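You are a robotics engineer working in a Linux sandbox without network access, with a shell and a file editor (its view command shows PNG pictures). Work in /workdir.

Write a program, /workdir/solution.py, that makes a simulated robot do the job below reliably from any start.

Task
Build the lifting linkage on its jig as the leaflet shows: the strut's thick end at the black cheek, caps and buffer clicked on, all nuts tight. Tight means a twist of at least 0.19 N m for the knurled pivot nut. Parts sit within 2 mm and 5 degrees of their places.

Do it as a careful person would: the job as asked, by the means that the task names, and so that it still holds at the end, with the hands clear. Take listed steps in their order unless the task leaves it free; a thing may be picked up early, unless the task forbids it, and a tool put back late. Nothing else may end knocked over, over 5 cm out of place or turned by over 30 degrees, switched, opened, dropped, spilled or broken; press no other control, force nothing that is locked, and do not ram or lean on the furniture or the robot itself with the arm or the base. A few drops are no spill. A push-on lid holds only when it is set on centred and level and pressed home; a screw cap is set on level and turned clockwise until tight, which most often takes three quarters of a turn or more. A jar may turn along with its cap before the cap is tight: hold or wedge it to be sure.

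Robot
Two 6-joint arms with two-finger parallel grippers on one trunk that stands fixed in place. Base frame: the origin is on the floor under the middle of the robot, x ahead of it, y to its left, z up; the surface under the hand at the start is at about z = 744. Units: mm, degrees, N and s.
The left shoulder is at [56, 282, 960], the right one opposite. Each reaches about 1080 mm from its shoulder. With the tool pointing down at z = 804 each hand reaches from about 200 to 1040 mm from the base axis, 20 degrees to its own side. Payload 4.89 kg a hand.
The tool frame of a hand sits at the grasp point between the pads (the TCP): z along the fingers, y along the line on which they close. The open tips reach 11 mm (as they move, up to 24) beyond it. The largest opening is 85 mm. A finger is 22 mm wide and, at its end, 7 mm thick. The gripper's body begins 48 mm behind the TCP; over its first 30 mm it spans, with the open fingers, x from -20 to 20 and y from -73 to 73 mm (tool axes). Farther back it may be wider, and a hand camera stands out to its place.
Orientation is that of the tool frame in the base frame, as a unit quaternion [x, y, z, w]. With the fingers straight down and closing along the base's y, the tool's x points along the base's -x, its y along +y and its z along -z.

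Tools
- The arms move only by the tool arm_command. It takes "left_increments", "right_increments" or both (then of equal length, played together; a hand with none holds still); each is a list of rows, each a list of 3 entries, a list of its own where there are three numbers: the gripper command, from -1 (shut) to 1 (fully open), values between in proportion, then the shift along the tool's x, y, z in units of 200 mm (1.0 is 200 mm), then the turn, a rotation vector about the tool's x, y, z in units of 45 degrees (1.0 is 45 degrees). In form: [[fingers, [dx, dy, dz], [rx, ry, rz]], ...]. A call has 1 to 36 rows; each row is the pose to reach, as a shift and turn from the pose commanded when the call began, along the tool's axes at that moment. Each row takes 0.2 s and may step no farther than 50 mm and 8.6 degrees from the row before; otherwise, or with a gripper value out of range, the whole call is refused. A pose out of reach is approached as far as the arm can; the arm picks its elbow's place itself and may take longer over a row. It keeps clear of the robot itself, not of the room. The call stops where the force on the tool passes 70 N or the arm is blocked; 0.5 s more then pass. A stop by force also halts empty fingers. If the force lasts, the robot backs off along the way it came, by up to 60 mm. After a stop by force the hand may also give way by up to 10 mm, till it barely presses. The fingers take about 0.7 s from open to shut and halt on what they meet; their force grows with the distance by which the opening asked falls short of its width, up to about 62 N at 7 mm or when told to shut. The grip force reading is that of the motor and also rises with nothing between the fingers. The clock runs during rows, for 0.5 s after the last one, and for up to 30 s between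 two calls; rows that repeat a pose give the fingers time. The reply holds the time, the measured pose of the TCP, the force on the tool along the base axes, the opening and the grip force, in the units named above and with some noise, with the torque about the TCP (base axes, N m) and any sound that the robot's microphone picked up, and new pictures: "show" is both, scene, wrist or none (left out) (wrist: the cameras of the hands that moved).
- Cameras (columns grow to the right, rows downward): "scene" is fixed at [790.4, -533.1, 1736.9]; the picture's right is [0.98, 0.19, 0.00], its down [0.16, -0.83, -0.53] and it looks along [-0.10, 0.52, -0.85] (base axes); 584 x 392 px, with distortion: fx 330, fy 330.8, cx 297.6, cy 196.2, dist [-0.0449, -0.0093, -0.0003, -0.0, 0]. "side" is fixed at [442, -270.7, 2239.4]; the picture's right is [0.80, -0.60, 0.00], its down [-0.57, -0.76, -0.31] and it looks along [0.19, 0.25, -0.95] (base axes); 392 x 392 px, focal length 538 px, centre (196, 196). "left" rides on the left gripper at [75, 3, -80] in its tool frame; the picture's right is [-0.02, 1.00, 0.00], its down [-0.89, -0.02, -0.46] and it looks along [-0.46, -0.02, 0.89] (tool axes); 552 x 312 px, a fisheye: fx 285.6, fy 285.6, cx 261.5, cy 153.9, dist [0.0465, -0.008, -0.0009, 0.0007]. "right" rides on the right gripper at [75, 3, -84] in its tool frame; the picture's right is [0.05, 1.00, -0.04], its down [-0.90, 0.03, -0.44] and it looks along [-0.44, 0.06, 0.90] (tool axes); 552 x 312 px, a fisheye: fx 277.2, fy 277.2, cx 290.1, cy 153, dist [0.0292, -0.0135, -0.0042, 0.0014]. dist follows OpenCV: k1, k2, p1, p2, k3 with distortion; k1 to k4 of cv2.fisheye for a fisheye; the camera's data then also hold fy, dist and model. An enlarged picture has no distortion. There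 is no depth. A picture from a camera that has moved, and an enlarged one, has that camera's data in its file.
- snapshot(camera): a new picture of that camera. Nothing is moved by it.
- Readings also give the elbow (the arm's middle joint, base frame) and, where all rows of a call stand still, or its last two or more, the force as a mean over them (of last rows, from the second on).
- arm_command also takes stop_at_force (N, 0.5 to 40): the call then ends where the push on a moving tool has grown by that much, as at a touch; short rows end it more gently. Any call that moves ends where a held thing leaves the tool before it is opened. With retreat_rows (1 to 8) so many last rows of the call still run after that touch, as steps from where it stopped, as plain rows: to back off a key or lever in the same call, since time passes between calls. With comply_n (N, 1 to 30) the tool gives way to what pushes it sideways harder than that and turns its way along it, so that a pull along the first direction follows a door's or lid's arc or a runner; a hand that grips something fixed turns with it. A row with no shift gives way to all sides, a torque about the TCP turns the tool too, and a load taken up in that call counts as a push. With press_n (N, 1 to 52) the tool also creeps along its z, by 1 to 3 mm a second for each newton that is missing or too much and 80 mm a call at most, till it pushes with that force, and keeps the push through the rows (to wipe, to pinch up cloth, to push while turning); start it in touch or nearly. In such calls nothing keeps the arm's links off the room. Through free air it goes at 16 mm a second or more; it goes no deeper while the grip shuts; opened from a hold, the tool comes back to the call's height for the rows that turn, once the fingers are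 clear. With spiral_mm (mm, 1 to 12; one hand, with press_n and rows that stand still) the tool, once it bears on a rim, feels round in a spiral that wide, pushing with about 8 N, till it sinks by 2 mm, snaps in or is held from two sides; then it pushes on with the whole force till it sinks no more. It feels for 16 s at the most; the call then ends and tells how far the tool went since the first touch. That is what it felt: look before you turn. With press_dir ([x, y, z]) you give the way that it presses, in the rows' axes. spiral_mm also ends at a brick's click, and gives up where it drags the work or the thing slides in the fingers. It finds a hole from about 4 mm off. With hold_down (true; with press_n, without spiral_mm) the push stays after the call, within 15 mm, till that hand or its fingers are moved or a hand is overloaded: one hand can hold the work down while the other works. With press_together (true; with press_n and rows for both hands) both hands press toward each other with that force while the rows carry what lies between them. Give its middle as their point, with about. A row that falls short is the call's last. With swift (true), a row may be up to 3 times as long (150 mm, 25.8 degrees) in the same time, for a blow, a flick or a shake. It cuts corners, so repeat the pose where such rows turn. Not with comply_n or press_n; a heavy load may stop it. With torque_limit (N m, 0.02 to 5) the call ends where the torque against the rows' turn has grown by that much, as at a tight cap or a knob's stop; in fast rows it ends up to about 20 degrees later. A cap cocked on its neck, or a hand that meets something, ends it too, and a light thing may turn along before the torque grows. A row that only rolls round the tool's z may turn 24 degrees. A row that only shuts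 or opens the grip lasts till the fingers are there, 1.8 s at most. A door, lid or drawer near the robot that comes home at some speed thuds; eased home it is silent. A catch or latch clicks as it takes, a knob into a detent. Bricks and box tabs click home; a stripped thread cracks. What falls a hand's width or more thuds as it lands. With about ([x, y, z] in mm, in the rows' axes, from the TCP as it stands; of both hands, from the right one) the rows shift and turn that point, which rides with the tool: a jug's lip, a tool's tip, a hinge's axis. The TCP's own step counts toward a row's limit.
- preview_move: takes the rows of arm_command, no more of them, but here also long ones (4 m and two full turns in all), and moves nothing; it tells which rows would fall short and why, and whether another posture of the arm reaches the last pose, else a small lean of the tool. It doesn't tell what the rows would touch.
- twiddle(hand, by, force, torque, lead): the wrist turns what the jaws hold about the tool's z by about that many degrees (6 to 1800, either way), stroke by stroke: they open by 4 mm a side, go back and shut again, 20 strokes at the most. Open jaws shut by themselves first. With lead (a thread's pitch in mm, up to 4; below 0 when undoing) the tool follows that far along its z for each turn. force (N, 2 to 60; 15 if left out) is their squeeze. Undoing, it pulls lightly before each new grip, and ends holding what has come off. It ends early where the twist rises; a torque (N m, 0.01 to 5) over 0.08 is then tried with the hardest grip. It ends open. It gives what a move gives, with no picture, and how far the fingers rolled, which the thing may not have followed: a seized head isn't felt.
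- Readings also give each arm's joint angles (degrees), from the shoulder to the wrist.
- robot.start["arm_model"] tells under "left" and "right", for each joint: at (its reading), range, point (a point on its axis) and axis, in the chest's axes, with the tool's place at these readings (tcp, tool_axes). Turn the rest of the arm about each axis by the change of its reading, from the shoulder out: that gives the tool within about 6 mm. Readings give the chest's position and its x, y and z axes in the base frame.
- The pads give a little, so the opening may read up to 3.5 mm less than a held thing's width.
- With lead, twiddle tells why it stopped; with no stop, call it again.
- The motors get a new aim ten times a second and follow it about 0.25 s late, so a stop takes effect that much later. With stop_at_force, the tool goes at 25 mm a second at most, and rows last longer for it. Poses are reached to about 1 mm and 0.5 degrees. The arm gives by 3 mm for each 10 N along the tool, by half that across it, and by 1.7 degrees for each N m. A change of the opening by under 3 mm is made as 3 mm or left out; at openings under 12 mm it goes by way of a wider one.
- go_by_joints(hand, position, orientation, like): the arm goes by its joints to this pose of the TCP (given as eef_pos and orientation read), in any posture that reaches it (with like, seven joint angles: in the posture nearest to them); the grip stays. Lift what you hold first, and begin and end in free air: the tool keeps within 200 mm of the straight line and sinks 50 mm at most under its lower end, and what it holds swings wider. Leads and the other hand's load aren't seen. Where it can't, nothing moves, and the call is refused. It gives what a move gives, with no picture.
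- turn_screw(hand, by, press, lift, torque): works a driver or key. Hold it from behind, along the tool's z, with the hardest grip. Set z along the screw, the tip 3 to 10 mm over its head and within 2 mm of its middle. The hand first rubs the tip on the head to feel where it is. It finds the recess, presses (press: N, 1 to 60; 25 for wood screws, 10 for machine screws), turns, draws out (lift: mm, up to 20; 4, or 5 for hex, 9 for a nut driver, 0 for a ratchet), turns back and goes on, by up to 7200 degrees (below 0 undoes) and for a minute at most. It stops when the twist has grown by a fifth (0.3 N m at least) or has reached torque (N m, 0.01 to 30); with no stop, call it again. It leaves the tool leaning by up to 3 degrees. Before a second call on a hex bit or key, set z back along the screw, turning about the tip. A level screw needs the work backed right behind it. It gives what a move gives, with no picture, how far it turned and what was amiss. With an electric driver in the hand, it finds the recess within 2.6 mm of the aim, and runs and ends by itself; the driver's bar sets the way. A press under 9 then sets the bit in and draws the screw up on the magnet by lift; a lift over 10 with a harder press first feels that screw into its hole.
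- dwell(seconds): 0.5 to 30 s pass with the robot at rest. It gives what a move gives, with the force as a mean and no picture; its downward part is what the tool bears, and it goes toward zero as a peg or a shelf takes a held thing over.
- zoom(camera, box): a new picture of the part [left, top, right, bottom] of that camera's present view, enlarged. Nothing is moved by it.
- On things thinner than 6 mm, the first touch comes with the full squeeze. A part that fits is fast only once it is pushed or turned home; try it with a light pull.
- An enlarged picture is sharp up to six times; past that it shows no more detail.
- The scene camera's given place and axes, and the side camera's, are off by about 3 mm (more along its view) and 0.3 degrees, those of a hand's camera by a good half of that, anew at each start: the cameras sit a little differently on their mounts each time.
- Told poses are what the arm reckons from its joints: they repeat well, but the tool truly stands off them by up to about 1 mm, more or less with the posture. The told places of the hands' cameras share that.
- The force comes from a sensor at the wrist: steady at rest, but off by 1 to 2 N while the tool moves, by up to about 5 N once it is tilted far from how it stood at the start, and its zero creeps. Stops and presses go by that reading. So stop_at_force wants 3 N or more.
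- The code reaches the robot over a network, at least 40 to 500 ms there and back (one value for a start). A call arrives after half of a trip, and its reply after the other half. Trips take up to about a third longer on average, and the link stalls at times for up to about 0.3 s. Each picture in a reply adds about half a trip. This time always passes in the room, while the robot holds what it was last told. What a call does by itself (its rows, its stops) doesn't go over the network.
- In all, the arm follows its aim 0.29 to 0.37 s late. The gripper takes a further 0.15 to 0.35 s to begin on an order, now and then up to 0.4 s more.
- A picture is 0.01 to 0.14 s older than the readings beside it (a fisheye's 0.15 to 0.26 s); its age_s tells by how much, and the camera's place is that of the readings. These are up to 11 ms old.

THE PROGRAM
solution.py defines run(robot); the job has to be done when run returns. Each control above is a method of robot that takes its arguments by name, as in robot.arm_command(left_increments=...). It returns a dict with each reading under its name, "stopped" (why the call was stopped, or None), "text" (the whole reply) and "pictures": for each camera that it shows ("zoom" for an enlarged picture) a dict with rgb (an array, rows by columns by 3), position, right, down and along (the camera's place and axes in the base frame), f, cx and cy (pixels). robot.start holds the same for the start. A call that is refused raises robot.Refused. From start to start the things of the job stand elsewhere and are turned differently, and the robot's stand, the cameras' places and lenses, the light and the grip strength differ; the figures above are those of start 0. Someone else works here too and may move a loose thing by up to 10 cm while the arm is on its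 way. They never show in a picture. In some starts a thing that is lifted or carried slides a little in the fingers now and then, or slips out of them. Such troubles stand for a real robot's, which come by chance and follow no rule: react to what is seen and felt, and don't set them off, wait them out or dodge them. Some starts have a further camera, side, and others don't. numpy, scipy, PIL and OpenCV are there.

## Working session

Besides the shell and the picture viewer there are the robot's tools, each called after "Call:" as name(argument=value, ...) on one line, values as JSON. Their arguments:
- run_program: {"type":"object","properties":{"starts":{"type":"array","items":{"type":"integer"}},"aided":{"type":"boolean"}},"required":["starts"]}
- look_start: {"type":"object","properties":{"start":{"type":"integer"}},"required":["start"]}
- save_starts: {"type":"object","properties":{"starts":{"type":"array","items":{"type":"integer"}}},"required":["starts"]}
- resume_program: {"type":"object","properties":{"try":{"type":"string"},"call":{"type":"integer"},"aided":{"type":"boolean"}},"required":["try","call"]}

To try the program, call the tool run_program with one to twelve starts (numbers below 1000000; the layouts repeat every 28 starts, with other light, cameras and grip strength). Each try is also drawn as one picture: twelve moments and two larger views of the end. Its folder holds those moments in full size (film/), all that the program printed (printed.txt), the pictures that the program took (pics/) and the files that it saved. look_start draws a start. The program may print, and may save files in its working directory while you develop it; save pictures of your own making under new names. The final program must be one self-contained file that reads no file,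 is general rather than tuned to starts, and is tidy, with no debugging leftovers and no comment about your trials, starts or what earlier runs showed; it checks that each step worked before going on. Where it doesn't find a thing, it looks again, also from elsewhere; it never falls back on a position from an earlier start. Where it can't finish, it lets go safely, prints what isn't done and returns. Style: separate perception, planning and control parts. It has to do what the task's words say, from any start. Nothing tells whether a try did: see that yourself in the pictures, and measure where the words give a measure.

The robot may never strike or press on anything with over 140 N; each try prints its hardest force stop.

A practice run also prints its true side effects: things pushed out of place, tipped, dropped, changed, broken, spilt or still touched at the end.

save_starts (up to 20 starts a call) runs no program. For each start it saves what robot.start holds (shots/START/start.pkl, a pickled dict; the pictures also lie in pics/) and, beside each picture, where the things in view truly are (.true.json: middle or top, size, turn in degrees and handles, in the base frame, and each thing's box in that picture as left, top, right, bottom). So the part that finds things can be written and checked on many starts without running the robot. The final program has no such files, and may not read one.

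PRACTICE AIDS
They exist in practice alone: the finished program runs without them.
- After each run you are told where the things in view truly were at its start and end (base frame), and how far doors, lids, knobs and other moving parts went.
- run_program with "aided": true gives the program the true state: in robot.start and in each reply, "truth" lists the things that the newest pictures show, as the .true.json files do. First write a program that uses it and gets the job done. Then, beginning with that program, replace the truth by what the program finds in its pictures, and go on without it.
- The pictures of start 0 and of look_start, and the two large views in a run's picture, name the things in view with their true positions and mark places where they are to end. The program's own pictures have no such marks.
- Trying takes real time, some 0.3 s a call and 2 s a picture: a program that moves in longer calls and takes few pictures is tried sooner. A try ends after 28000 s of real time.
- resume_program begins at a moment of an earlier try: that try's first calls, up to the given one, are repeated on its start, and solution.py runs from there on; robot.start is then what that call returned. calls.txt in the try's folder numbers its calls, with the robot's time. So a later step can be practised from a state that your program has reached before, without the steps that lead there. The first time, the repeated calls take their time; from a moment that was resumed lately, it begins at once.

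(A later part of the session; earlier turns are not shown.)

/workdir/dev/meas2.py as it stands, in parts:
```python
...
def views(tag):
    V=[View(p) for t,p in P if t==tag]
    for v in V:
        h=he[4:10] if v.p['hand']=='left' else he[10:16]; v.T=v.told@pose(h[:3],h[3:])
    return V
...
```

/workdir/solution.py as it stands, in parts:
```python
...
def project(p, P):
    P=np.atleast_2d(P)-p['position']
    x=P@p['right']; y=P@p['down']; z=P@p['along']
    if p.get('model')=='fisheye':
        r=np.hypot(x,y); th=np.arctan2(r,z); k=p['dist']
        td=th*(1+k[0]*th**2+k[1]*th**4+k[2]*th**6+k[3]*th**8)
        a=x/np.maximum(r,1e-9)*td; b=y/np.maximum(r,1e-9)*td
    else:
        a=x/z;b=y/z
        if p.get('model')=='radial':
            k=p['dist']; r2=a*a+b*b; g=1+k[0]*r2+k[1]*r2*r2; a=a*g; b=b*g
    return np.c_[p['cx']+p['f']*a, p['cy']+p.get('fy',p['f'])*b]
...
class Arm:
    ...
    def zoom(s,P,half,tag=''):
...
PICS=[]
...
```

View /workdir/view/a.png

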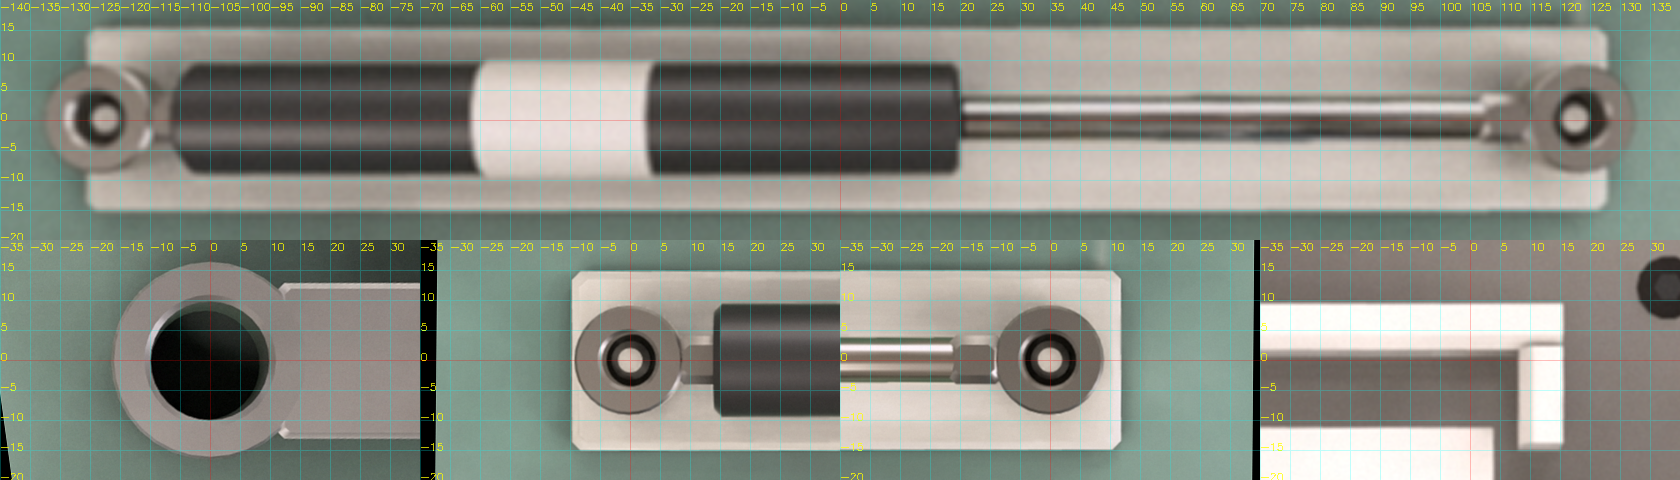

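```bash
cd /workdir
mkdir -p dev/src; cat > dev/build.py <<'EOF'
import sys, glob
src='\n\n'.join(open(f).read().strip('\n')+'\n' for f in sorted(glob.glob('/workdir/dev/src/*.py')))
open('/workdir/dev/sol.py','w').write(src)
for d in sys.argv[1:]: src+='\n\n'+open(f'/workdir/dev/{d}.py').read()
open('/workdir/solution.py','w').write(src)
EOF
cat > dev/src/10_geometry.py <<'EOF'
"""Builds the lifting linkage on its jig, in the order that the leaflet shows.

Perception fits edge models of the parts to pictures from the hands' cameras.
Planning picks a hand, a grasp and, where needed, a place to set a part down in between.
Control moves the hands and does the guarded contacts. The job ties these together.
Units are mm, degrees and N; a pose is a 4 x 4 matrix.
"""
from dataclasses import dataclass, field
from functools import cached_property
from itertools import product

import cv2
import numpy as np
from numpy.linalg import inv, norm
from scipy import ndimage
from scipy.optimize import least_squares
from scipy.spatial.transform import Rotation

# ======================================================================================
# Geometry
# ======================================================================================

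UP = np.array([0.0, 0.0, 1.0])


def shift(x=0.0, y=0.0, z=0.0):
    pose = np.eye(4)
    pose[:3, 3] = x, y, z
    return pose


def turn(x=0.0, y=0.0, z=0.0):
    """The pose of a rotation vector."""
    pose = np.eye(4)
    pose[:3, :3] = cv2.Rodrigues(np.radians([x, y, z], dtype=float))[0]
    return pose


def place_of(pose):
    return pose[:3, 3]


def turn_of(pose):
    return Rotation.from_matrix(pose[:3, :3]).as_rotvec(degrees=True)


def heading(pose):
    return np.degrees(np.arctan2(pose[1, 0], pose[0, 0]))


def angle_between(a, b):
    return np.degrees(np.arctan2(norm(np.cross(a, b)), a @ b))


def swing(a, b):
    """The shortest rotation vector that takes direction a to direction b."""
    axis = np.cross(a, b)
    return axis / max(norm(axis), 1e-12) * angle_between(a, b)


def moved(pose, by=(0, 0, 0), turned=(0, 0, 0)):
    """The pose turned about its own origin and shifted, both along the outer frame's axes."""
    result = turn(*turned) @ pose
    result[:3, 3] = place_of(pose) + by
    return result


def raised(pose, height):
    return shift(z=height) @ pose


def carry(pose, points):
    return np.asarray(points, float) @ pose[:3, :3].T + place_of(pose)


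def lattice(*axes):
    return np.stack(np.meshgrid(*axes, indexing="ij"), -1).reshape(-1, len(axes)).astype(float)


class Solids:
    """A union of prisms with rounded corners, each given as (pose, half sizes, corner radius)."""

    def __init__(self, prisms=()):
        self.prisms = list(prisms)

    def __add__(self, other):
        return Solids(self.prisms + other.prisms)

    def at(self, pose):
        return Solids((pose @ own, half, corner) for own, half, corner in self.prisms)

    def near(self, point, reach):
        return Solids(p for p in self.prisms if norm(place_of(p[0]) - point) < reach + norm(p[1]))

    @cached_property
    def _arrays(self):
        return [np.array(column, np.float32) for column in zip(*self.prisms)]

    def distance(self, points):
        """The signed distance of each point from the union."""
        if not self.prisms:
            return np.full(len(points), 1e3)
        poses, half, corner = self._arrays
        local = (np.float32(points) - poses[:, None, :3, 3]) @ poses[:, :3, :3]
        x, y, z = np.moveaxis(np.abs(local) - half[:, None], -1, 0)
        corner = corner[:, None]
        return self._outside(self._outside(x + corner, y + corner) - corner, z).min(0)

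    @staticmethod
    def _outside(a, b):
        return np.sqrt(np.maximum(a, 0) ** 2 + np.maximum(b, 0) ** 2) + np.maximum(a, b).clip(None, 0)

    def hide(self, points, eye):
        """Which points cannot be seen from the eye."""
        length = norm(eye - points, axis=1)
        rays = (eye - points) / length[:, None]
        gone = np.full(len(points), 0.8)
        hidden = np.zeros(len(points), bool)
        while (todo := np.flatnonzero(~hidden & (gone < length))).size:
            gap = self.distance(points[todo] + rays[todo] * gone[todo, None])
            hidden[todo] = gap < -0.25
            gone[todo] += np.maximum(gap, 0.8 + 0.03 * gone[todo].clip(None, 80))
        return hidden


def box(xs, ys, zs, corner=0.0):
    low, high = np.sort(np.array([xs, ys, zs], float)).T
    return Solids([(shift(*(low + high) / 2), (high - low) / 2, corner)])


def post(radius, zs, at=(0, 0)):
    return box(*[(middle - radius, middle + radius) for middle in at], zs, radius)


def union(solids):
    return sum(solids, Solids())


# An edge sample is a row: point (3), tangent (3) and, where the edge is a cylinder's outline,
# the signed radius by which it stands off that point on the cylinder's axis.

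def ring(radius, z, at=(0, 0)):
    angles = np.linspace(0, 2 * np.pi, int(20 + 2 * radius), endpoint=False)
    cos, sin, zero = np.cos(angles), np.sin(angles), 0 * angles
    return np.c_[at[0] + radius * cos, at[1] + radius * sin, z + zero, -sin, cos, zero, zero]


def line(start, end, spacing=2.5, radius=0.0):
    span = np.subtract(end, start, dtype=float)
    count = max(3, int(norm(span) / spacing))
    points = start + np.outer((np.arange(count) + 0.5) / count, span)
    return np.c_[points, np.tile(np.r_[span / norm(span), radius], (count, 1))]


def outline(radius, start, end, spacing=1.5):
    return np.vstack([line(start, end, spacing, sign * radius) for sign in (-1, 1)])


def frame(half_x, half_y, z, at=(0, 0), corner=1.0):
    x, y = half_x - corner, half_y - corner
    sides = [line((-x, s * half_y, z), (x, s * half_y, z)) for s in (-1, 1)]
    sides += [line((s * half_x, -y, z), (s * half_x, y, z)) for s in (-1, 1)]
    return edges_at(shift(*at), np.vstack(sides))


def edges_at(pose, edges):
    return np.c_[carry(pose, edges[:, :3]), edges[:, 3:6] @ pose[:3, :3].T, edges[:, 6]]
EOF
cat > dev/src/20_models.py <<'EOF'
# ======================================================================================
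# Models of the hand, the jig and the parts
# ======================================================================================

FULL_OPENING = 85.4
POINTING_DOWN = turn(y=180)


def tip_reach(opening):
    """How far the fingertips stand beyond the TCP; the fingers swing on links."""
    return np.sqrt(57.5 ** 2 - (37 - (FULL_OPENING - opening) / 2) ** 2) - 33


def finger_solids(opening):
    """Both fingers and the palm, in the tool frame."""
    y, tip = opening / 2, tip_reach(opening)
    link = shift(0, 13.2, -77.5) @ turn(x=-np.degrees(np.arcsin((y - 5.7) / 57.5)))
    finger = (box((-11, 11), (y, y + 8), (tip - 38, tip))
              + box((-8, 8), (y + 8, y + 15), (tip - 32, tip - 10))
              + box((-14, 14), (y + 2, y + 22), (tip - 46, tip - 32))
              + box((-14, 14), (y + 14, y + 32), (-85, tip - 44))
              + box((-20, 20), (-6, 6), (0, 63.5)).at(link))
    return finger + finger.at(turn(z=180)) + box((-38, 38), (-42, 42), (-150, -66), 30)


def finger_points(opening):
    """Points on the hand's outside, its camera included, in the tool frame."""
    y, tip = opening / 2, tip_reach(opening)
    levels = ((0, 11, 8), (5, 11, 8), (10, 11, 13), (17, 11, 15), (25, 11, 17), (33, 14, 21),
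              (40, 20, 25), (46, 20, 32), (60, 20, 34))
    finger = np.vstack([lattice(np.linspace(-x, x, 6), np.linspace(y, y + out, 3), [tip - back])
                        for back, x, out in levels])
    body = lattice(np.linspace(-55, 100, 14), [-20, 0, 20], [-66])
    return np.vstack([finger, finger * (1, -1, 1), body])


POCKET_X, PIN_Y, EYE_X = 140.0, 42.0, 122.4
JIG_HEIGHT = 10.0
JIG_HALF = (204.0, 84.0)
PINS = ((0, -PIN_Y), (0, PIN_Y))
COLUMN_STUD, HEAD_STUD, BUFFER_PEG = (18, -10), (-18, 10), (-14, 0)

# The jig's frame lies in the middle of its top face, with x from COLUMN to HEAD.
JIG_MARKS = np.vstack([frame(24, 50, 0, (s * POCKET_X, 0)) for s in (-1, 1)]
                      + [frame(30, 8, 0, (s * 62, -72)) for s in (-1, 1)]
                      + [ring(5.35, 0.2, at) for at in product((-194, 194), (-74, 74))])
JIG_GUIDES = union((box((-35.3, 35.3), (62.3, 69.3), (0, 6.7))
                    + box((28.3, 35.3), (45, 62.3), (0, 6.7))
                    + box((-35.3, -28.3), (45, 62.3), (0, 6.7))).at(shift(x) @ turn(z=angle))
                   for x in (-POCKET_X, POCKET_X) for angle in (0, 180))
JIG_SOLIDS = JIG_GUIDES + box(*[(-half, half) for half in JIG_HALF], (-JIG_HEIGHT, 0), 6)


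@dataclass(frozen=True, eq=False)
class Kind:
    """A kind of part. Its frame has z upward when the part is built in."""
    name: str
    count: int
    solids: Solids
    edges: np.ndarray
    face: float                     # height of the flat outline by which it is searched for
    colours: tuple                  # pairs of a colour's name and points that show it
    symmetries: tuple = (np.eye(4),)
    rests: tuple = (0.0,)           # heights of its frame over the bench, as it may be found

    @cached_property
    def radius(self):
        return norm(self.edges[:, :2], axis=1).max()

    @property
    def is_round(self):
        return self.symmetries is ANY_TURN


ANY_TURN = tuple(turn(z=angle) for angle in range(0, 360, 15))
HALF_TURN = (np.eye(4), turn(z=180))
PLATE = box((-28, 28), (-62, 62), (0, 7.6), 5)
PLATE_RIM = frame(28, 62, 7.4, corner=6)


def pinned_cheek(name, colour, stud, pegs):
    solids = PLATE + post(7, (8, 15), stud) + post(4, (15, 28.3), stud)
    edges = [PLATE_RIM, ring(7, 14.6, stud), ring(4, 28.3, stud), ring(2.7, 29.6, stud)]
    for at in PINS:
        solids += post(6, (8, 39.7), at) + post(5, (39.7, 55.7), at)
        edges += [ring(6, 39.7, at), ring(4.6, 55.7, at), ring(3.6, 56.5, at),
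                  outline(6, (*at, 20), (*at, 38), 3)]
    for at in pegs:
        solids += post(4, (8, 15.6), at)
        edges += [ring(4, 15.6, at), ring(2.7, 17, at)]
    return Kind(name, 1, solids, np.vstack(edges), 7.4,
                ((colour, lattice((-20, 20), (-54, -30, 30, 54), [8])),))


def outer_cheek(name, colour):
    edges = np.vstack([frame(28, 62, 8, corner=6)] + [ring(6.3, 8, at) for at in PINS])
    return Kind(name, 1, PLATE, edges, 8.0, ((colour, lattice((-18, 18), (-52, -20, 20, 52), [8])),),
                HALF_TURN, rests=(12.0, 0.0))


def linkage_bar():
    eyes = ((-POCKET_X, 0), (POCKET_X, 0))
    solids = box((-128, 128), (-13, 13), (0, 21.5)) + union(post(16.4, (0, 21), at) for at in eyes)
    edges = [ring(*rim, at) for at in eyes for rim in ((9.9, 21), (10.9, 22), (16.4, 21.5))]
    edges += [line((-124, y, 21.5), (124, y, 21.5), 5) for y in (-12.9, 12.9)]
    return Kind("linkage bar", 2, solids, np.vstack(edges), 21.5,
                (("metal", lattice(range(-120, 121, 30), [0], [22])),), HALF_TURN)


def gas_strut():
    """Its frame lies on its axis between the eyes, with x from the thick end to the rod's."""
    eyes = ((-EYE_X, 0), (EYE_X, 0))
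    solids = ((post(9.3, (-108.4, 19.5)) + post(3.9, (-114, 114))).at(turn(y=90))
              + union(post(9, (-3.3, 3.3), at) for at in eyes))
    edges = [ring(radius, side * z, at) for at in eyes for side in (-1, 1)
             for radius, z in ((4.4, 3.35), (5, 4), (8.4, 4), (9, 3.35))]
    edges += [outline(9.3, (-105, 0, 0), (17, 0, 0), 2.5), outline(3.9, (24, 0, 0), (104, 0, 0), 3)]
    edges += [edges_at(turn(y=90), ring(9.4, x)) for x in (-60, -31.5)]
    colours = (("black", lattice((-100, -85, -70, -20, -5, 10), [0], [0])),
               ("white", lattice((-50, -46, -42), [0], [0])))
    return Kind("gas strut", 1, solids, np.vstack(edges), 0.0, colours,
                (np.eye(4), turn(x=180)), rests=(20.0, 12.0))


def plug(name, count, colour, radius, height, chamfer):
    """A closed plastic cylinder that is pushed on to a stud."""
    shoulder, top = height - chamfer, radius - chamfer
    edges = [ring(radius, shoulder), ring(top, height), ring(radius, 0.3),
             outline(radius, (0, 0, 1), (0, 0, shoulder))]
    return Kind(name, count, post(radius, (0, shoulder)) + post(top, (shoulder, height)),
                np.vstack(edges), shoulder, ((colour, ring(top / 2, height)[::4, :3]),), ANY_TURN)


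COLUMN_CHEEK = pinned_cheek("pinned column cheek", "black", COLUMN_STUD, [BUFFER_PEG])
HEAD_CHEEK = pinned_cheek("pinned head cheek", "white", HEAD_STUD, [])
OUTER_COLUMN_CHEEK = outer_cheek("outer column cheek", "black")
OUTER_HEAD_CHEEK = outer_cheek("outer head cheek", "white")
BAR = linkage_bar()
STRUT = gas_strut()
CAP = plug("eye cap", 2, "red", 7.9, 9.6, 1.1)
BUFFER = plug("buffer", 1, "yellow", 9.5, 19.6, 2.0)
BUSH = Kind("flanged bush", 4, post(14, (0, 2.7)) + post(9.5, (2.7, 23.7)),
            np.vstack([ring(13.9, 2.7), ring(9.5, 23.7), ring(8.3, 25.6), ring(6.9, 25.6),
                       outline(9.5, (0, 0, 8), (0, 0, 23))]),
            24.6, (("yellow", ring(8.2, 25)[::4, :3]), ("hole", ring(2, 25)[::5, :3])), ANY_TURN)
NUT = Kind("knurled pivot nut", 4, post(13.9, (0, 12)), np.vstack([ring(5.3, 12), ring(13.8, 12)]),
           12.0, (("metal", ring(9.5, 12)[::4, :3]), ("hole", ring(1.5, 12)[::5, :3])), ANY_TURN)
KINDS = (BAR, OUTER_COLUMN_CHEEK, OUTER_HEAD_CHEEK, COLUMN_CHEEK, HEAD_CHEEK, STRUT,
         CAP, BUFFER, BUSH, NUT)
EOF
cat > dev/src/30_perception.py <<'EOF'
# ======================================================================================
# Perception
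# ======================================================================================

def sample(image, pixels):
    """Interpolated values at pixel places of shape (..., 2); zero outside the image."""
    flat = np.float32(pixels).reshape(-1, 2)
    padded = np.resize(flat, (len(flat) // 512 + 1, 512, 2))
    values = cv2.remap(image, padded, None, cv2.INTER_LINEAR)
    return values.reshape(-1, *image.shape[2:])[:len(flat)].reshape(pixels.shape[:-1] + image.shape[2:])


def gradients(image):
    smooth = cv2.GaussianBlur(np.float32(image), (0, 0), 0.9)
    return cv2.Sobel(smooth, -1, 1, 0) / 8, cv2.Sobel(smooth, -1, 0, 1) / 8


def doubled(normals):
    """Unit vectors at twice the angle, so that opposite directions count alike."""
    x, y = normals[..., 0], normals[..., 1]
    return np.stack([x * x - y * y, 2 * x * y], -1)


def thin_edges(gx, gy, faint):
    """The ridges of a colour gradient as doubled directions, of a length from 0 (faint) to 1."""
    tensor = np.dstack([(gx * gx - gy * gy).mean(2), (2 * gx * gy).mean(2)])
    size, angle = cv2.cartToPolar(tensor[..., 0], tensor[..., 1])
    across = np.dstack([np.cos(angle / 2), np.sin(angle / 2)])
    here = np.float32(np.dstack(np.indices(size.shape)[::-1]))
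    beside = [cv2.remap(size, here + s * across, None, cv2.INTER_LINEAR) for s in (-1, 1)]
    return np.float32(tensor * ((size >= np.maximum(*beside)) / (size + faint ** 2))[..., None])


def widened(edges, width):
    wide = cv2.GaussianBlur(edges, (0, 0), width) * np.float32(np.sqrt(2 * np.pi) * width)
    return wide / np.maximum(norm(wide, axis=2, keepdims=True), 1)


class View:
    """An enlarged picture from a hand's camera, with what is known of that hand."""

    def __init__(self, picture, camera, opening):
        self.camera = camera
        self.rgb = picture["rgb"]
        self.focal = picture["f"]
        self.middle = np.array([picture["cx"], picture["cy"]]) - 0.5
        self.tool = camera.told_pose(picture) @ inv(camera.told_mount)
        self.fingers = finger_solids(opening).at(self.tool)

    @property
    def pose(self):
        return self.tool @ self.camera.mount

    @cached_property
    def gradients(self):
        return gradients(self.rgb)

    @cached_property
    def faint(self):
        """The gradient below which an edge is lost in the grain."""
        return max(2.0, 4 * float(np.median(np.sqrt((self.gradients[0][::4, ::4] ** 2).mean(2)))))

    @cached_property
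    def edges(self):
        return thin_edges(*self.gradients, self.faint)

    @cached_property
    def uncovered(self):
        """1 where the picture shows the room and 0 where it shows the hand itself."""
        mask = np.ones(self.rgb.shape[:2], np.uint8)
        for pose, half, _ in self.fingers.prisms:
            corners = carry(pose, lattice(*[np.linspace(-h - 2, h + 2, 5) for h in half]))
            corners = corners[carry(inv(self.pose), corners)[:, 2] > 5]
            cv2.fillConvexPoly(mask, cv2.convexHull(np.int32(self.project(corners))), 0)
        return np.float32(cv2.erode(mask, np.ones((7, 7)), borderValue=0))

    def project(self, points, pose=None):
        pose = self.pose if pose is None else pose
        local = (points - place_of(pose)) @ pose[:3, :3]
        return local[..., :2] / np.maximum(local[..., 2:], 1) * self.focal + self.middle

    def contains(self, points):
        pixels = self.project(points)
        return ((pixels > 4) & (pixels < np.array(self.rgb.shape[1::-1]) - 5)).all(-1)

    def pixels_per_mm(self, point):
        return self.focal / carry(inv(self.pose), point)[2]

    def edge_points(self, edges):
        """Where these edge samples lie as seen from here; outlines depend on the viewpoint."""
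        aside = np.cross(edges[:, 3:6], edges[:, :3] - place_of(self.pose))
        return edges[:, :3] + edges[:, 6:] * aside / norm(aside, axis=1, keepdims=True)

    def edge_normals(self, points, tangents):
        along = self.project(points + 0.1 * tangents) - self.project(points)
        return along[:, ::-1] * (-1, 1) / (norm(along, axis=1, keepdims=True) + 1e-12)

    def nearest_edges(self, pixels, normals, slack):
        """The way along each normal to the nearest clear edge, and a weight from 0 to 1 for it."""
        steps = np.arange(-int(2.5 * slack) - 2, int(2.5 * slack) + 3.0)
        path = pixels[:, None] + steps[:, None] * normals[:, None]
        gx, gy = (sample(image, path) for image in self.gradients)
        nx, ny = normals.T[..., None, None]
        strength = np.sqrt(((gx * nx + gy * ny) ** 2 - (gx * ny - gy * nx) ** 2).mean(2).clip(0))
        before, here, after = strength[:, :-2], strength[:, 1:-1], strength[:, 2:]
        peak = (here >= before) & (here > after)
        ways = steps[1:-1] + peak * (before - after) / np.minimum(before - 2 * here + after, -1e-6) / 2
        weights = peak * here ** 2 / (here ** 2 + self.faint ** 2) * np.exp(-(ways / slack) ** 2 / 2)
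        best = np.arange(len(ways)), weights.argmax(1)
        return ways[best], weights[best]


class HandCamera:
    """A hand's camera: where it sits on the tool, and how it renders white and the bench."""

    def __init__(self, picture, tool):
        self.lens = picture
        self.told_mount = inv(tool) @ self.told_pose(picture)
        self.mount = self.told_mount
        self.white = self.bench = None

    @staticmethod
    def told_pose(picture):
        axes = np.column_stack([picture[name] for name in ("right", "down", "along")])
        return shift(*picture["position"]) @ turn(*turn_of(axes))

    def box_around(self, points):
        """The part of the fisheye's picture that holds these points of the tool frame."""
        local = carry(inv(self.mount), points)
        aside = norm(local[:, :2], axis=1, keepdims=True) + 1e-9
        angle = np.arctan2(aside, local[:, 2:])
        bent = angle * (1 + self.lens["dist"][0] * angle ** 2)
        middle = np.array([self.lens["cx"], self.lens["cy"]])
        size = np.array(self.lens["rgb"].shape[1::-1])
        limits = np.maximum(middle - 190, 0), np.minimum(middle + 190, size)
        pixels = np.clip(middle + self.lens["f"] * bent * local[:, :2] / aside, *limits)
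        half = np.maximum(np.ptp(pixels, axis=0) / 2, 50)
        centre = np.clip((pixels.min(0) + pixels.max(0)) / 2, half, size - half)
        return [int(value) for value in (*(centre - half), *(centre + half))]


@dataclass
class Fit:
    pose: np.ndarray
    support: float = 0.0            # share of the edges in view that the pictures bear out
    seen: int = 0                   # number of edge samples in view


class Matcher:
    """Fits an edge model to views. What is hidden is settled at the pose first guessed."""

    def __init__(self, views, edges, guess, screens):
        self.guess = guess
        self.shown = []
        for view in views:
            points = view.edge_points(edges_at(guess, edges))
            clear = view.contains(points)
            clear[clear] = ~(screens + view.fingers).hide(points[clear], place_of(view.pose))
            if clear.sum() >= 12:
                self.shown.append((view, edges[clear], view.pixels_per_mm(points[clear].mean(0))))

    def scan(self, pose, shifts, width):
        """How well the model matches at each shift of the pose, with edges so many mm wide."""
        total = np.zeros(len(shifts))
        for view, edges, scale in self.shown:
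            edges = edges_at(pose, edges[::1 + len(edges) // 200])
            points = view.edge_points(edges)
            found = sample(widened(view.edges, max(1.0, width * scale)),
                           view.project(points + shifts[:, None]))
            total += (found * doubled(view.edge_normals(points, edges[:, 3:6]))).sum(2).clip(0).mean(1)
        return total

    def refine(self, start, freedom, slacks=(1.2, 0.8, 0.5, 0.35, 0.25, 0.25), axes=np.eye(3)):
        """Draws the model on to the nearest edges, which are sought ever more narrowly.

        Freedom gives the spread that is expected along and about the three axes.
        """
        def posed(change):
            return moved(start, axes @ change[:3], axes @ change[3:])

        if not self.shown:
            return Fit(start)
        change, firmness = np.zeros(6), 1 / np.maximum(freedom, 1e-4) ** 2
        for slack in slacks:
            matrix, pull, weights = np.diag(firmness), -firmness * change, []
            poses = [posed(change + step) for step in np.vstack([np.zeros(6), 0.01 * np.eye(6)])]
            for view, edges, scale in self.shown:
                edges = edges_at(poses[0], edges)
                points = view.edge_points(edges)
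                normals = view.edge_normals(points, edges[:, 3:6])
                pixels = np.array([view.project(carry(p @ inv(poses[0]), points)) for p in poses])
                slopes = ((pixels[1:] - pixels[0]) * normals).sum(2) / 0.01
                spread = max(1.0, slack * scale)
                ways, weight = view.nearest_edges(pixels[0], normals, spread)
                matrix += (slopes * weight) @ slopes.T / (2 * spread) ** 2
                pull += (slopes * weight) @ ways / (2 * spread) ** 2
                weights.extend(weight)
            change = change + np.linalg.solve(matrix, pull)
        return Fit(posed(change), float(np.mean(weights)), len(weights))

    def search(self, shifts, freedom, axes=np.eye(3), tries=3):
        """The best fit that grows from the most promising of these shifts of the guess."""
        scores, fits = self.scan(self.guess, shifts, 0.7), []
        for _ in range(tries):
            best = shifts[scores.argmax()]
            fits.append(self.refine(moved(self.guess, best), freedom, axes=axes))
            scores[norm(shifts - best, axis=1) < 1.5] = -1
        return max(fits, key=lambda fit: fit.support)


def level_shifts(reach, heights=(0,)):
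    steps = np.arange(-reach, reach + 0.1)
    return lattice(steps, steps, heights)


def calibrate(camera, views, jig):
    """Corrects the camera's place on its hand from views of the jig; returns the jig's pose."""
    sightings = []
    for view in views:
        matcher = Matcher([view], JIG_MARKS, jig, JIG_GUIDES.at(jig))
        fit = matcher.search(level_shifts(10, (-4, 0, 4)), (5, 5, 5, 0.5, 0.5, 0.5))
        if fit.support > 0.45:
            marks = matcher.shown[0][1][::3, :3]
            sightings.append((view, marks, view.project(carry(fit.pose, marks)), matcher.shown[0][2]))
    if len(sightings) < 3:
        return None

    def unpack(x):
        return (camera.told_mount @ shift(*x[:3]) @ turn(*x[3:6]),
                moved(jig, x[6:9], (0, 0, x[9])))

    def misses(x):
        mount, pose = unpack(x)
        errors = [((view.project(carry(pose, marks), view.tool @ mount) - pixels)
                   / (0.1 * scale * np.sqrt(len(marks)))).ravel()
                  for view, marks, pixels, scale in sightings]
        return np.concatenate(errors + [x[:3] / 3, x[3:6] / 0.3])

    camera.mount, pose = unpack(least_squares(misses, np.zeros(10)).x)
    return pose
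EOF
cat > dev/src/35_survey.py <<'EOF'
class Survey:
    """Views from high up, laid over each other as maps of the bench with 1 mm cells."""

    CORNER = np.array([300.0, -820.0])
    SIZE = (840, 1640)

    def __init__(self, views):
        self.views = views
        self._edge_maps = {}

    def _flattened(self, view, height):
        """The view as a map of the plane at this height, and where that map is valid."""
        cells = lattice((0, 100), (0, 100)) + place_of(view.pose)[:2] - self.CORNER
        pixels = view.project(np.c_[cells + self.CORNER, np.full(4, height)])
        warp = cv2.getPerspectiveTransform(np.float32(pixels), np.float32(cells))
        return [cv2.warpPerspective(image, warp, self.SIZE) for image in (view.rgb, view.uncovered)]

    def edge_map(self, height):
        """The edges on which the views agree if they lie at this height."""
        height = round(height)
        if height not in self._edge_maps:
            total = np.zeros((*self.SIZE[::-1], 2), np.float32)
            count = np.zeros(self.SIZE[::-1], np.float32)
            for view in self.views:
                image, valid = self._flattened(view, height)
                x, y, width, depth = cv2.boundingRect(np.uint8(valid > 0.5))
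                part = np.s_[y:y + depth, x:x + width]
                total[part] += thin_edges(*gradients(image[part]), view.faint) * valid[part][..., None]
                count += valid
            self._edge_maps[height] = total / np.maximum(count, 1)[..., None]
        return self._edge_maps[height]

    def matches(self, edges, height, headings, cell, number):
        """The best places (x, y, heading) for a flat outline at this height, searched cell by cell."""
        found = widened(self.edge_map(height), max(1.2, 0.8 * cell))[::cell, ::cell]
        rows, columns = found.shape[:2]
        edges = edges[np.linspace(0, len(edges) - 1, min(len(edges), 110)).astype(int)]
        rim = int(norm(edges[:, :2], axis=1).max() / cell) + 2
        layers = [np.pad(found[..., k], rim) for k in range(2)]
        best, best_heading = np.zeros((2, rows, columns), np.float32)
        for angle in headings:
            turned = edges_at(turn(z=angle), edges)
            score = np.zeros_like(best)
            for (x, y), (a, b) in zip(np.int32(np.rint(turned[:, :2] / cell)) + rim,
                                      -doubled(turned[:, 3:5])):
                first, second = (layer[y:y + rows, x:x + columns] for layer in layers)
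                score += cv2.addWeighted(first, a, second, b, 0)
            best_heading[score > best] = angle
            best = np.maximum(best, score)
        peaks = np.argwhere((best == ndimage.maximum_filter(best, 7)) & (best > 0.15 * len(edges)))
        peaks = sorted(map(tuple, peaks), key=lambda peak: -best[peak])[:number]
        return [(*(self.CORNER + cell * np.array(peak[::-1])), best_heading[peak]) for peak in peaks]

    def find_jig(self, heights):
        edges = np.vstack([JIG_MARKS, frame(*JIG_HALF, 0, corner=8)])
        fits = []
        for height in heights:
            for x, y, angle in self.matches(edges, height, np.arange(0, 180, 2.0), 5, 2):
                for way_round in (0, 180):
                    guess = shift(x, y, height) @ turn(z=angle + way_round)
                    fits.append(Matcher(self.views, edges, guess, Solids())
                                .refine(guess, (9, 9, 15, 0, 0, 3), (5, 4, 3, 3, 2, 2, 2)))
        best = max(fits, key=lambda fit: fit.support, default=None)
        return best.pose if best and best.support > 0.3 else None
EOF
cat > dev/src/40_reach.py <<'EOF'
# ======================================================================================
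# Planning
# ======================================================================================

def tool_pose(place, yaw=0.0, pitch=0.0):
    """Fingers down and the camera toward the robot; then turned upright, and about the closing axis."""
    return shift(*place) @ turn(z=yaw) @ POINTING_DOWN @ turn(y=pitch)


def lean_and_yaw(tool):
    """A tool's orientation as its lean from pointing down (x, y) and its turn about the upright."""
    lean = swing(-UP, tool[:3, 2])
    return np.r_[lean[:2], heading(turn(*-lean) @ tool @ POINTING_DOWN)]


class Reach:
    """What one arm can reach with its elbow up and its wrist unwound."""

    def __init__(self, start, side):
        model = start["arm_model"][side]
        chest = shift(*start["chest position"])
        chest[:3, :3] = np.transpose(start["chest axes"])
        self.base, shoulder, _, elbow, forearm_end, wrist, flange = carry(chest, model["point"])
        across = chest[:3, :3] @ model["axis"][1]
        forward, down = np.cross(across, UP), chest[:3, :3] @ model["axis"][6]
        self.length = sum(norm(np.cross(link, across))
                          for link in (elbow - shoulder, forearm_end - elbow))
        self.offset = (wrist - self.base) @ across
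        self.neck = norm(np.cross(flange - wrist, down))
        self.hand = abs((carry(chest, model["tcp"]) - wrist) @ down)

    def spare(self, tool):
        """How much farther the arm could stretch at this pose; below zero if it is not to be had."""
        centre = place_of(tool) - self.hand * tool[:3, 2] - self.base
        distance = norm(centre[:2])
        if distance < 300:
            return -1.0
        bearing = np.arctan2(centre[1], centre[0]) - np.arcsin(self.offset / distance)
        forward = np.array([np.cos(bearing), np.sin(bearing), 0])
        neck = np.cross(tool[:3, 2], np.cross(UP, forward))
        yaw = lean_and_yaw(tool)[2]
        if abs(yaw) > 135 or abs(yaw - np.degrees(bearing)) > 155 or norm(neck) < 0.5:
            return -1.0
        wrist = centre - self.neck * neck / norm(neck)
        return self.length - np.hypot(wrist @ forward, wrist[2])
EOF
cat > dev/src/50_control.py <<'EOF'
# ======================================================================================
# Control
# ======================================================================================

class Trouble(Exception):
    """A step did not go as planned."""


class Hand:
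    """One arm with its gripper and its camera."""

    def __init__(self, robot, side):
        self.robot, self.side = robot, side
        self.sign = 1 if side == "left" else -1
        self.reach = Reach(robot.start, side)
        self.reply = robot.snapshot(camera=side) | robot.start
        self.camera = HandCamera(self.reply["pictures"][side], self.pose)
        self.asked_opening = FULL_OPENING

    def _reading(self, name):
        return self.reply[f"{self.side}_{name}"]

    @property
    def pose(self):
        pose = shift(*self._reading("eef_pos"))
        pose[:3, :3] = Rotation.from_quat(self._reading("orientation")).as_matrix()
        return pose

    @property
    def opening(self):
        return float(self._reading("opening"))

    @property
    def force(self):
        return np.array(self._reading("contact_force"), float)

    def _send(self, poses, **options):
        """Plays these poses as rows; returns why the call stopped, if it did."""
        fingers = float(np.clip(2 * self.asked_opening / FULL_OPENING - 1, -1, 1))
        steps = [inv(self.pose) @ pose for pose in poses]
        rows = [[fingers, (place_of(s) / 200).tolist(), (turn_of(s) / 45).tolist()] for s in steps]
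        self.reply = self.robot.arm_command(**{f"{self.side}_increments": rows}, **options)
        return self.reply["stopped"]

    def move(self, *goals, stride=42.0, rest=0, **options):
        """Goes through the goals by straight lines, so many mm a row, and rests for some rows."""
        corners = [np.r_[place_of(pose), lean_and_yaw(pose)] for pose in (self.pose, *goals)]
        path = []
        for start, end in zip(corners, corners[1:]):
            change = end - start
            count = max(norm(change[:3]) / stride, (norm(change[3:5]) + abs(change[5])) / 8, 1)
            for x, y, z, *lean, yaw in np.linspace(start, end, int(np.ceil(count)) + 1)[1:]:
                path.append(moved(tool_pose((x, y, z), yaw), turned=(*lean, 0)))
        path += path[-1:] * rest
        for rows in np.array_split(path, -(-len(path) // 36)):
            stopped = self._send(rows, **options)
            if stopped:
                return stopped
            if not options and norm(place_of(self.pose) - place_of(rows[-1])) > 6:
                return "fell short"
        return None

    def look(self, points):
        """An enlarged picture of these points of the base frame."""
        area = self.camera.box_around(carry(inv(self.pose), points))
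        picture = self.robot.zoom(camera=self.side, box=area)["pictures"]["zoom"]
        return View(picture, self.camera, self.opening)

    def look_ahead(self):
        """A picture of all that lies before the camera."""
        rays = [(-62, 0, 100), (62, 0, 100), (0, -70, 100), (0, 70, 100)]
        return self.look(carry(self.pose @ self.camera.mount, rays))
EOF
cat > dev/dbg.py <<'EOF'
import pickle, time, sys, traceback
np.set_printoptions(suppress=True, precision=2, linewidth=200)
cv2.setNumThreads(1)
LOG=open('log.txt','a'); PICS=[]; NCALL=[0]
def log(*a): print(*a,file=LOG,flush=True)
class Spy:
    def __init__(s,r): s._r=r; s.start=r.start; s.Refused=r.Refused
    def __getattr__(s,n):
        f=getattr(s._r,n)
        def g(**k):
            r=f(**k); NCALL[0]+=1
            if n in ('zoom','snapshot'): return r
            h=k.get('hand') or ('left' if 'left_increments' in k else 'right')
            extra=[l for l in r['text'].split('\n') if not l.startswith(('left','right','chest','time'))]
            log('  #%d'%NCALL[0],n[:3],h[0],'rows',len(k.get(h+'_increments',[])),{a:(np.round(b,2).tolist()) for a,b in k.items() if 'incr' not in a and a!='hand'} or '','t',r.get('time'),'p',r.get(h+'_eef_pos'),'F',r.get(h+'_contact_force'),'o',r.get(h+'_opening'),r.get(h+'_gripper_force'),' | '.join(extra)[:330])
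            return r
        return g
_vi=View.__init__
def _init(s,picture,camera,opening):
    _vi(s,picture,camera,opening); s.n=NCALL[0]
    PICS.append(dict(n=s.n,picture={k:v for k,v in picture.items() if k!='rgb'},told=camera.told_mount,mount=camera.mount,opening=opening,cam=id(camera)))
View.__init__=_init
def savepics(): pickle.dump(PICS,open('pics.pkl','wb'))
EOF
cat > dev/drv_survey.py <<'EOF'
def run(robot):
    try: go(Spy(robot))
    except Exception: log(traceback.format_exc())
    finally: savepics()
def go(robot):
    H=[Hand(robot,s) for s in ('left','right')]
    park=lambda h: h.move(tool_pose((420,h.sign*560,1090)))
    park(H[1]); views=[]
    for h in H:
        for x,y,t in ((540,550,18),(540,330,18),(540,110,18),(710,110,8),(710,330,8),(710,550,8)):
            T=tool_pose((0,0,0),0,t); T[:3,3]=np.array([x,h.sign*y,1190])-place_of(T@h.camera.mount)
            h.move(T,rest=2); views.append(h.look_ahead())
        park(h)
    t=time.process_time()
    jig=Survey(views).find_jig((742,758))
    log('jig',place_of(jig),heading(jig),time.process_time()-t)
    for h in H:
        P=carry(jig,(-h.sign*POCKET_X,0,0)); V=[]
        for yaw,pitch in ((0,15),(-70,0),(0,-20),(70,0),(0,-5)):
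            if len(V)==4: P=carry(jig,(h.sign*60,-30,0))
            for p in range(pitch,-30,-3):
                T=tool_pose((0,0,0),yaw,p); T[:3,3]=P-carry(T@h.camera.mount,(0,0,260))
                if h.reach.spare(T)>15: break
            else: continue
            h.move(T,rest=2); log('err',place_of(h.pose)-place_of(T),turn_of(h.pose@inv(T)),'pitch',p,'spare',h.reach.spare(T))
            if yaw==70:
                for k in range(3):
                    h.move(T,rest=k); log('  corr',place_of(h.pose)-place_of(T),turn_of(h.pose@inv(T)))
            V.append(h.look(P+carry(turn(z=heading(jig)),lattice((-85,0,85),(-85,0,85),[0]))))
        j=calibrate(h.camera,V,jig); d=inv(h.camera.told_mount)@h.camera.mount
        log('CAL',h.side,place_of(j),round(heading(j),2),place_of(d),turn_of(d),'spare at pins',[round(h.reach.spare(tool_pose(carry(j,(x,y,80))))) for x in (-140,140) for y in (-42,42)])
        h.move(raised(h.pose,60),tool_pose((420,h.sign*560,1090)))
EOF
python3 dev/build.py dbg drv_survey; cat > dev/t1.py <<'EOF'
import sys,pickle,time; sys.path.insert(0,'/workdir/dev')
from sol import *
for s in (5,8,11,28):
    P=pickle.load(open(f'/workdir/runs/007_start{s}/pics.pkl','rb'))
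    st=pickle.load(open(f'/workdir/shots/{s}/start.pkl','rb'))
    cams={}
    for h in ('left','right'):
        T=shift(*st[h+'_eef_pos']); T[:3,:3]=Rotation.from_quat(st[h+'_orientation']).as_matrix(); cams[h]=HandCamera(st['pictures'][h],T)
        r=Reach(st,h); 
    V=[View(p,cams[p['hand']],85) for t,p in P]
    t=time.time(); j=Survey(V).find_jig((742,758)); print(s,place_of(j),heading(j),time.time()-t, r.__dict__)
im=[np.uint8(v.rgb*(0.5+0.5*v.uncovered[...,None]))[...,::-1] for v in (V[3],V[9])]
cv2.imwrite('/workdir/view/a.png',np.hstack(im))
EOF
python3 dev/t1.py
```

```text
5 [767.10426566 -39.3296526  755.25712442] -93.23979152854889 1.7952260971069336 {'base': array([  60.084, -420.088,  960.2  ]), 'length': np.float64(816.9602201340649), 'offset': np.float64(134.0364653614584), 'neck': np.float64(99.98618152842107), 'hand': np.float64(242.08308999932373)}
8 [ 778.42980882 -150.47699229  744.41140817] -103.05415783203547 1.6578140258789062 {'base': array([  59.874, -420.118,  960.1  ]), 'length': np.float64(816.9617350499605), 'offset': np.float64(133.9607720564684), 'neck': np.float64(99.98340228832231), 'hand': np.float64(241.9764400068797)}
11 [797.71602671  98.60803841 755.81360691] -77.79459699056 1.6152136325836182 {'base': array([  60.126, -420.082,  959.9  ]), 'length': np.float64(817.019848951036), 'offset': np.float64(134.0152320613698), 'neck': np.float64(100.0213476134848), 'hand': np.float64(242.0358699672284)}
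28 [804.25283669 141.35039627 751.84912901] -78.92278916715986 1.6573739051818848 {'base': array([  60. , -419.8,  960. ]), 'length': np.float64(816.8829873946013), 'offset': np.float64(134.03284999999997), 'neck': np.float64(99.99594409778882), 'hand': np.float64(242.06003)}
```

```bash
cd /workdir && ls && ls dev dev/src runs && wc -l dev/src/*
```

```text
dev
pics
runs
shots
solution.py
start0
tools
view
dev:
base.py
build.py
dbg.py
drv_survey.py
he2.npy
meas1.py
meas2.py
sol.py
src
t1.py
vis0.py

dev/src:
10_geometry.py
20_models.py
30_perception.py
35_survey.py
40_reach.py
50_control.py

runs:
003_start0
004_start0
006_start2
007_start11
007_start28
007_start5
007_start8
  167 dev/src/10_geometry.py
  149 dev/src/20_models.py
  240 dev/src/30_perception.py
   64 dev/src/35_survey.py
   45 dev/src/40_reach.py
   72 dev/src/50_control.py
  737 total
```

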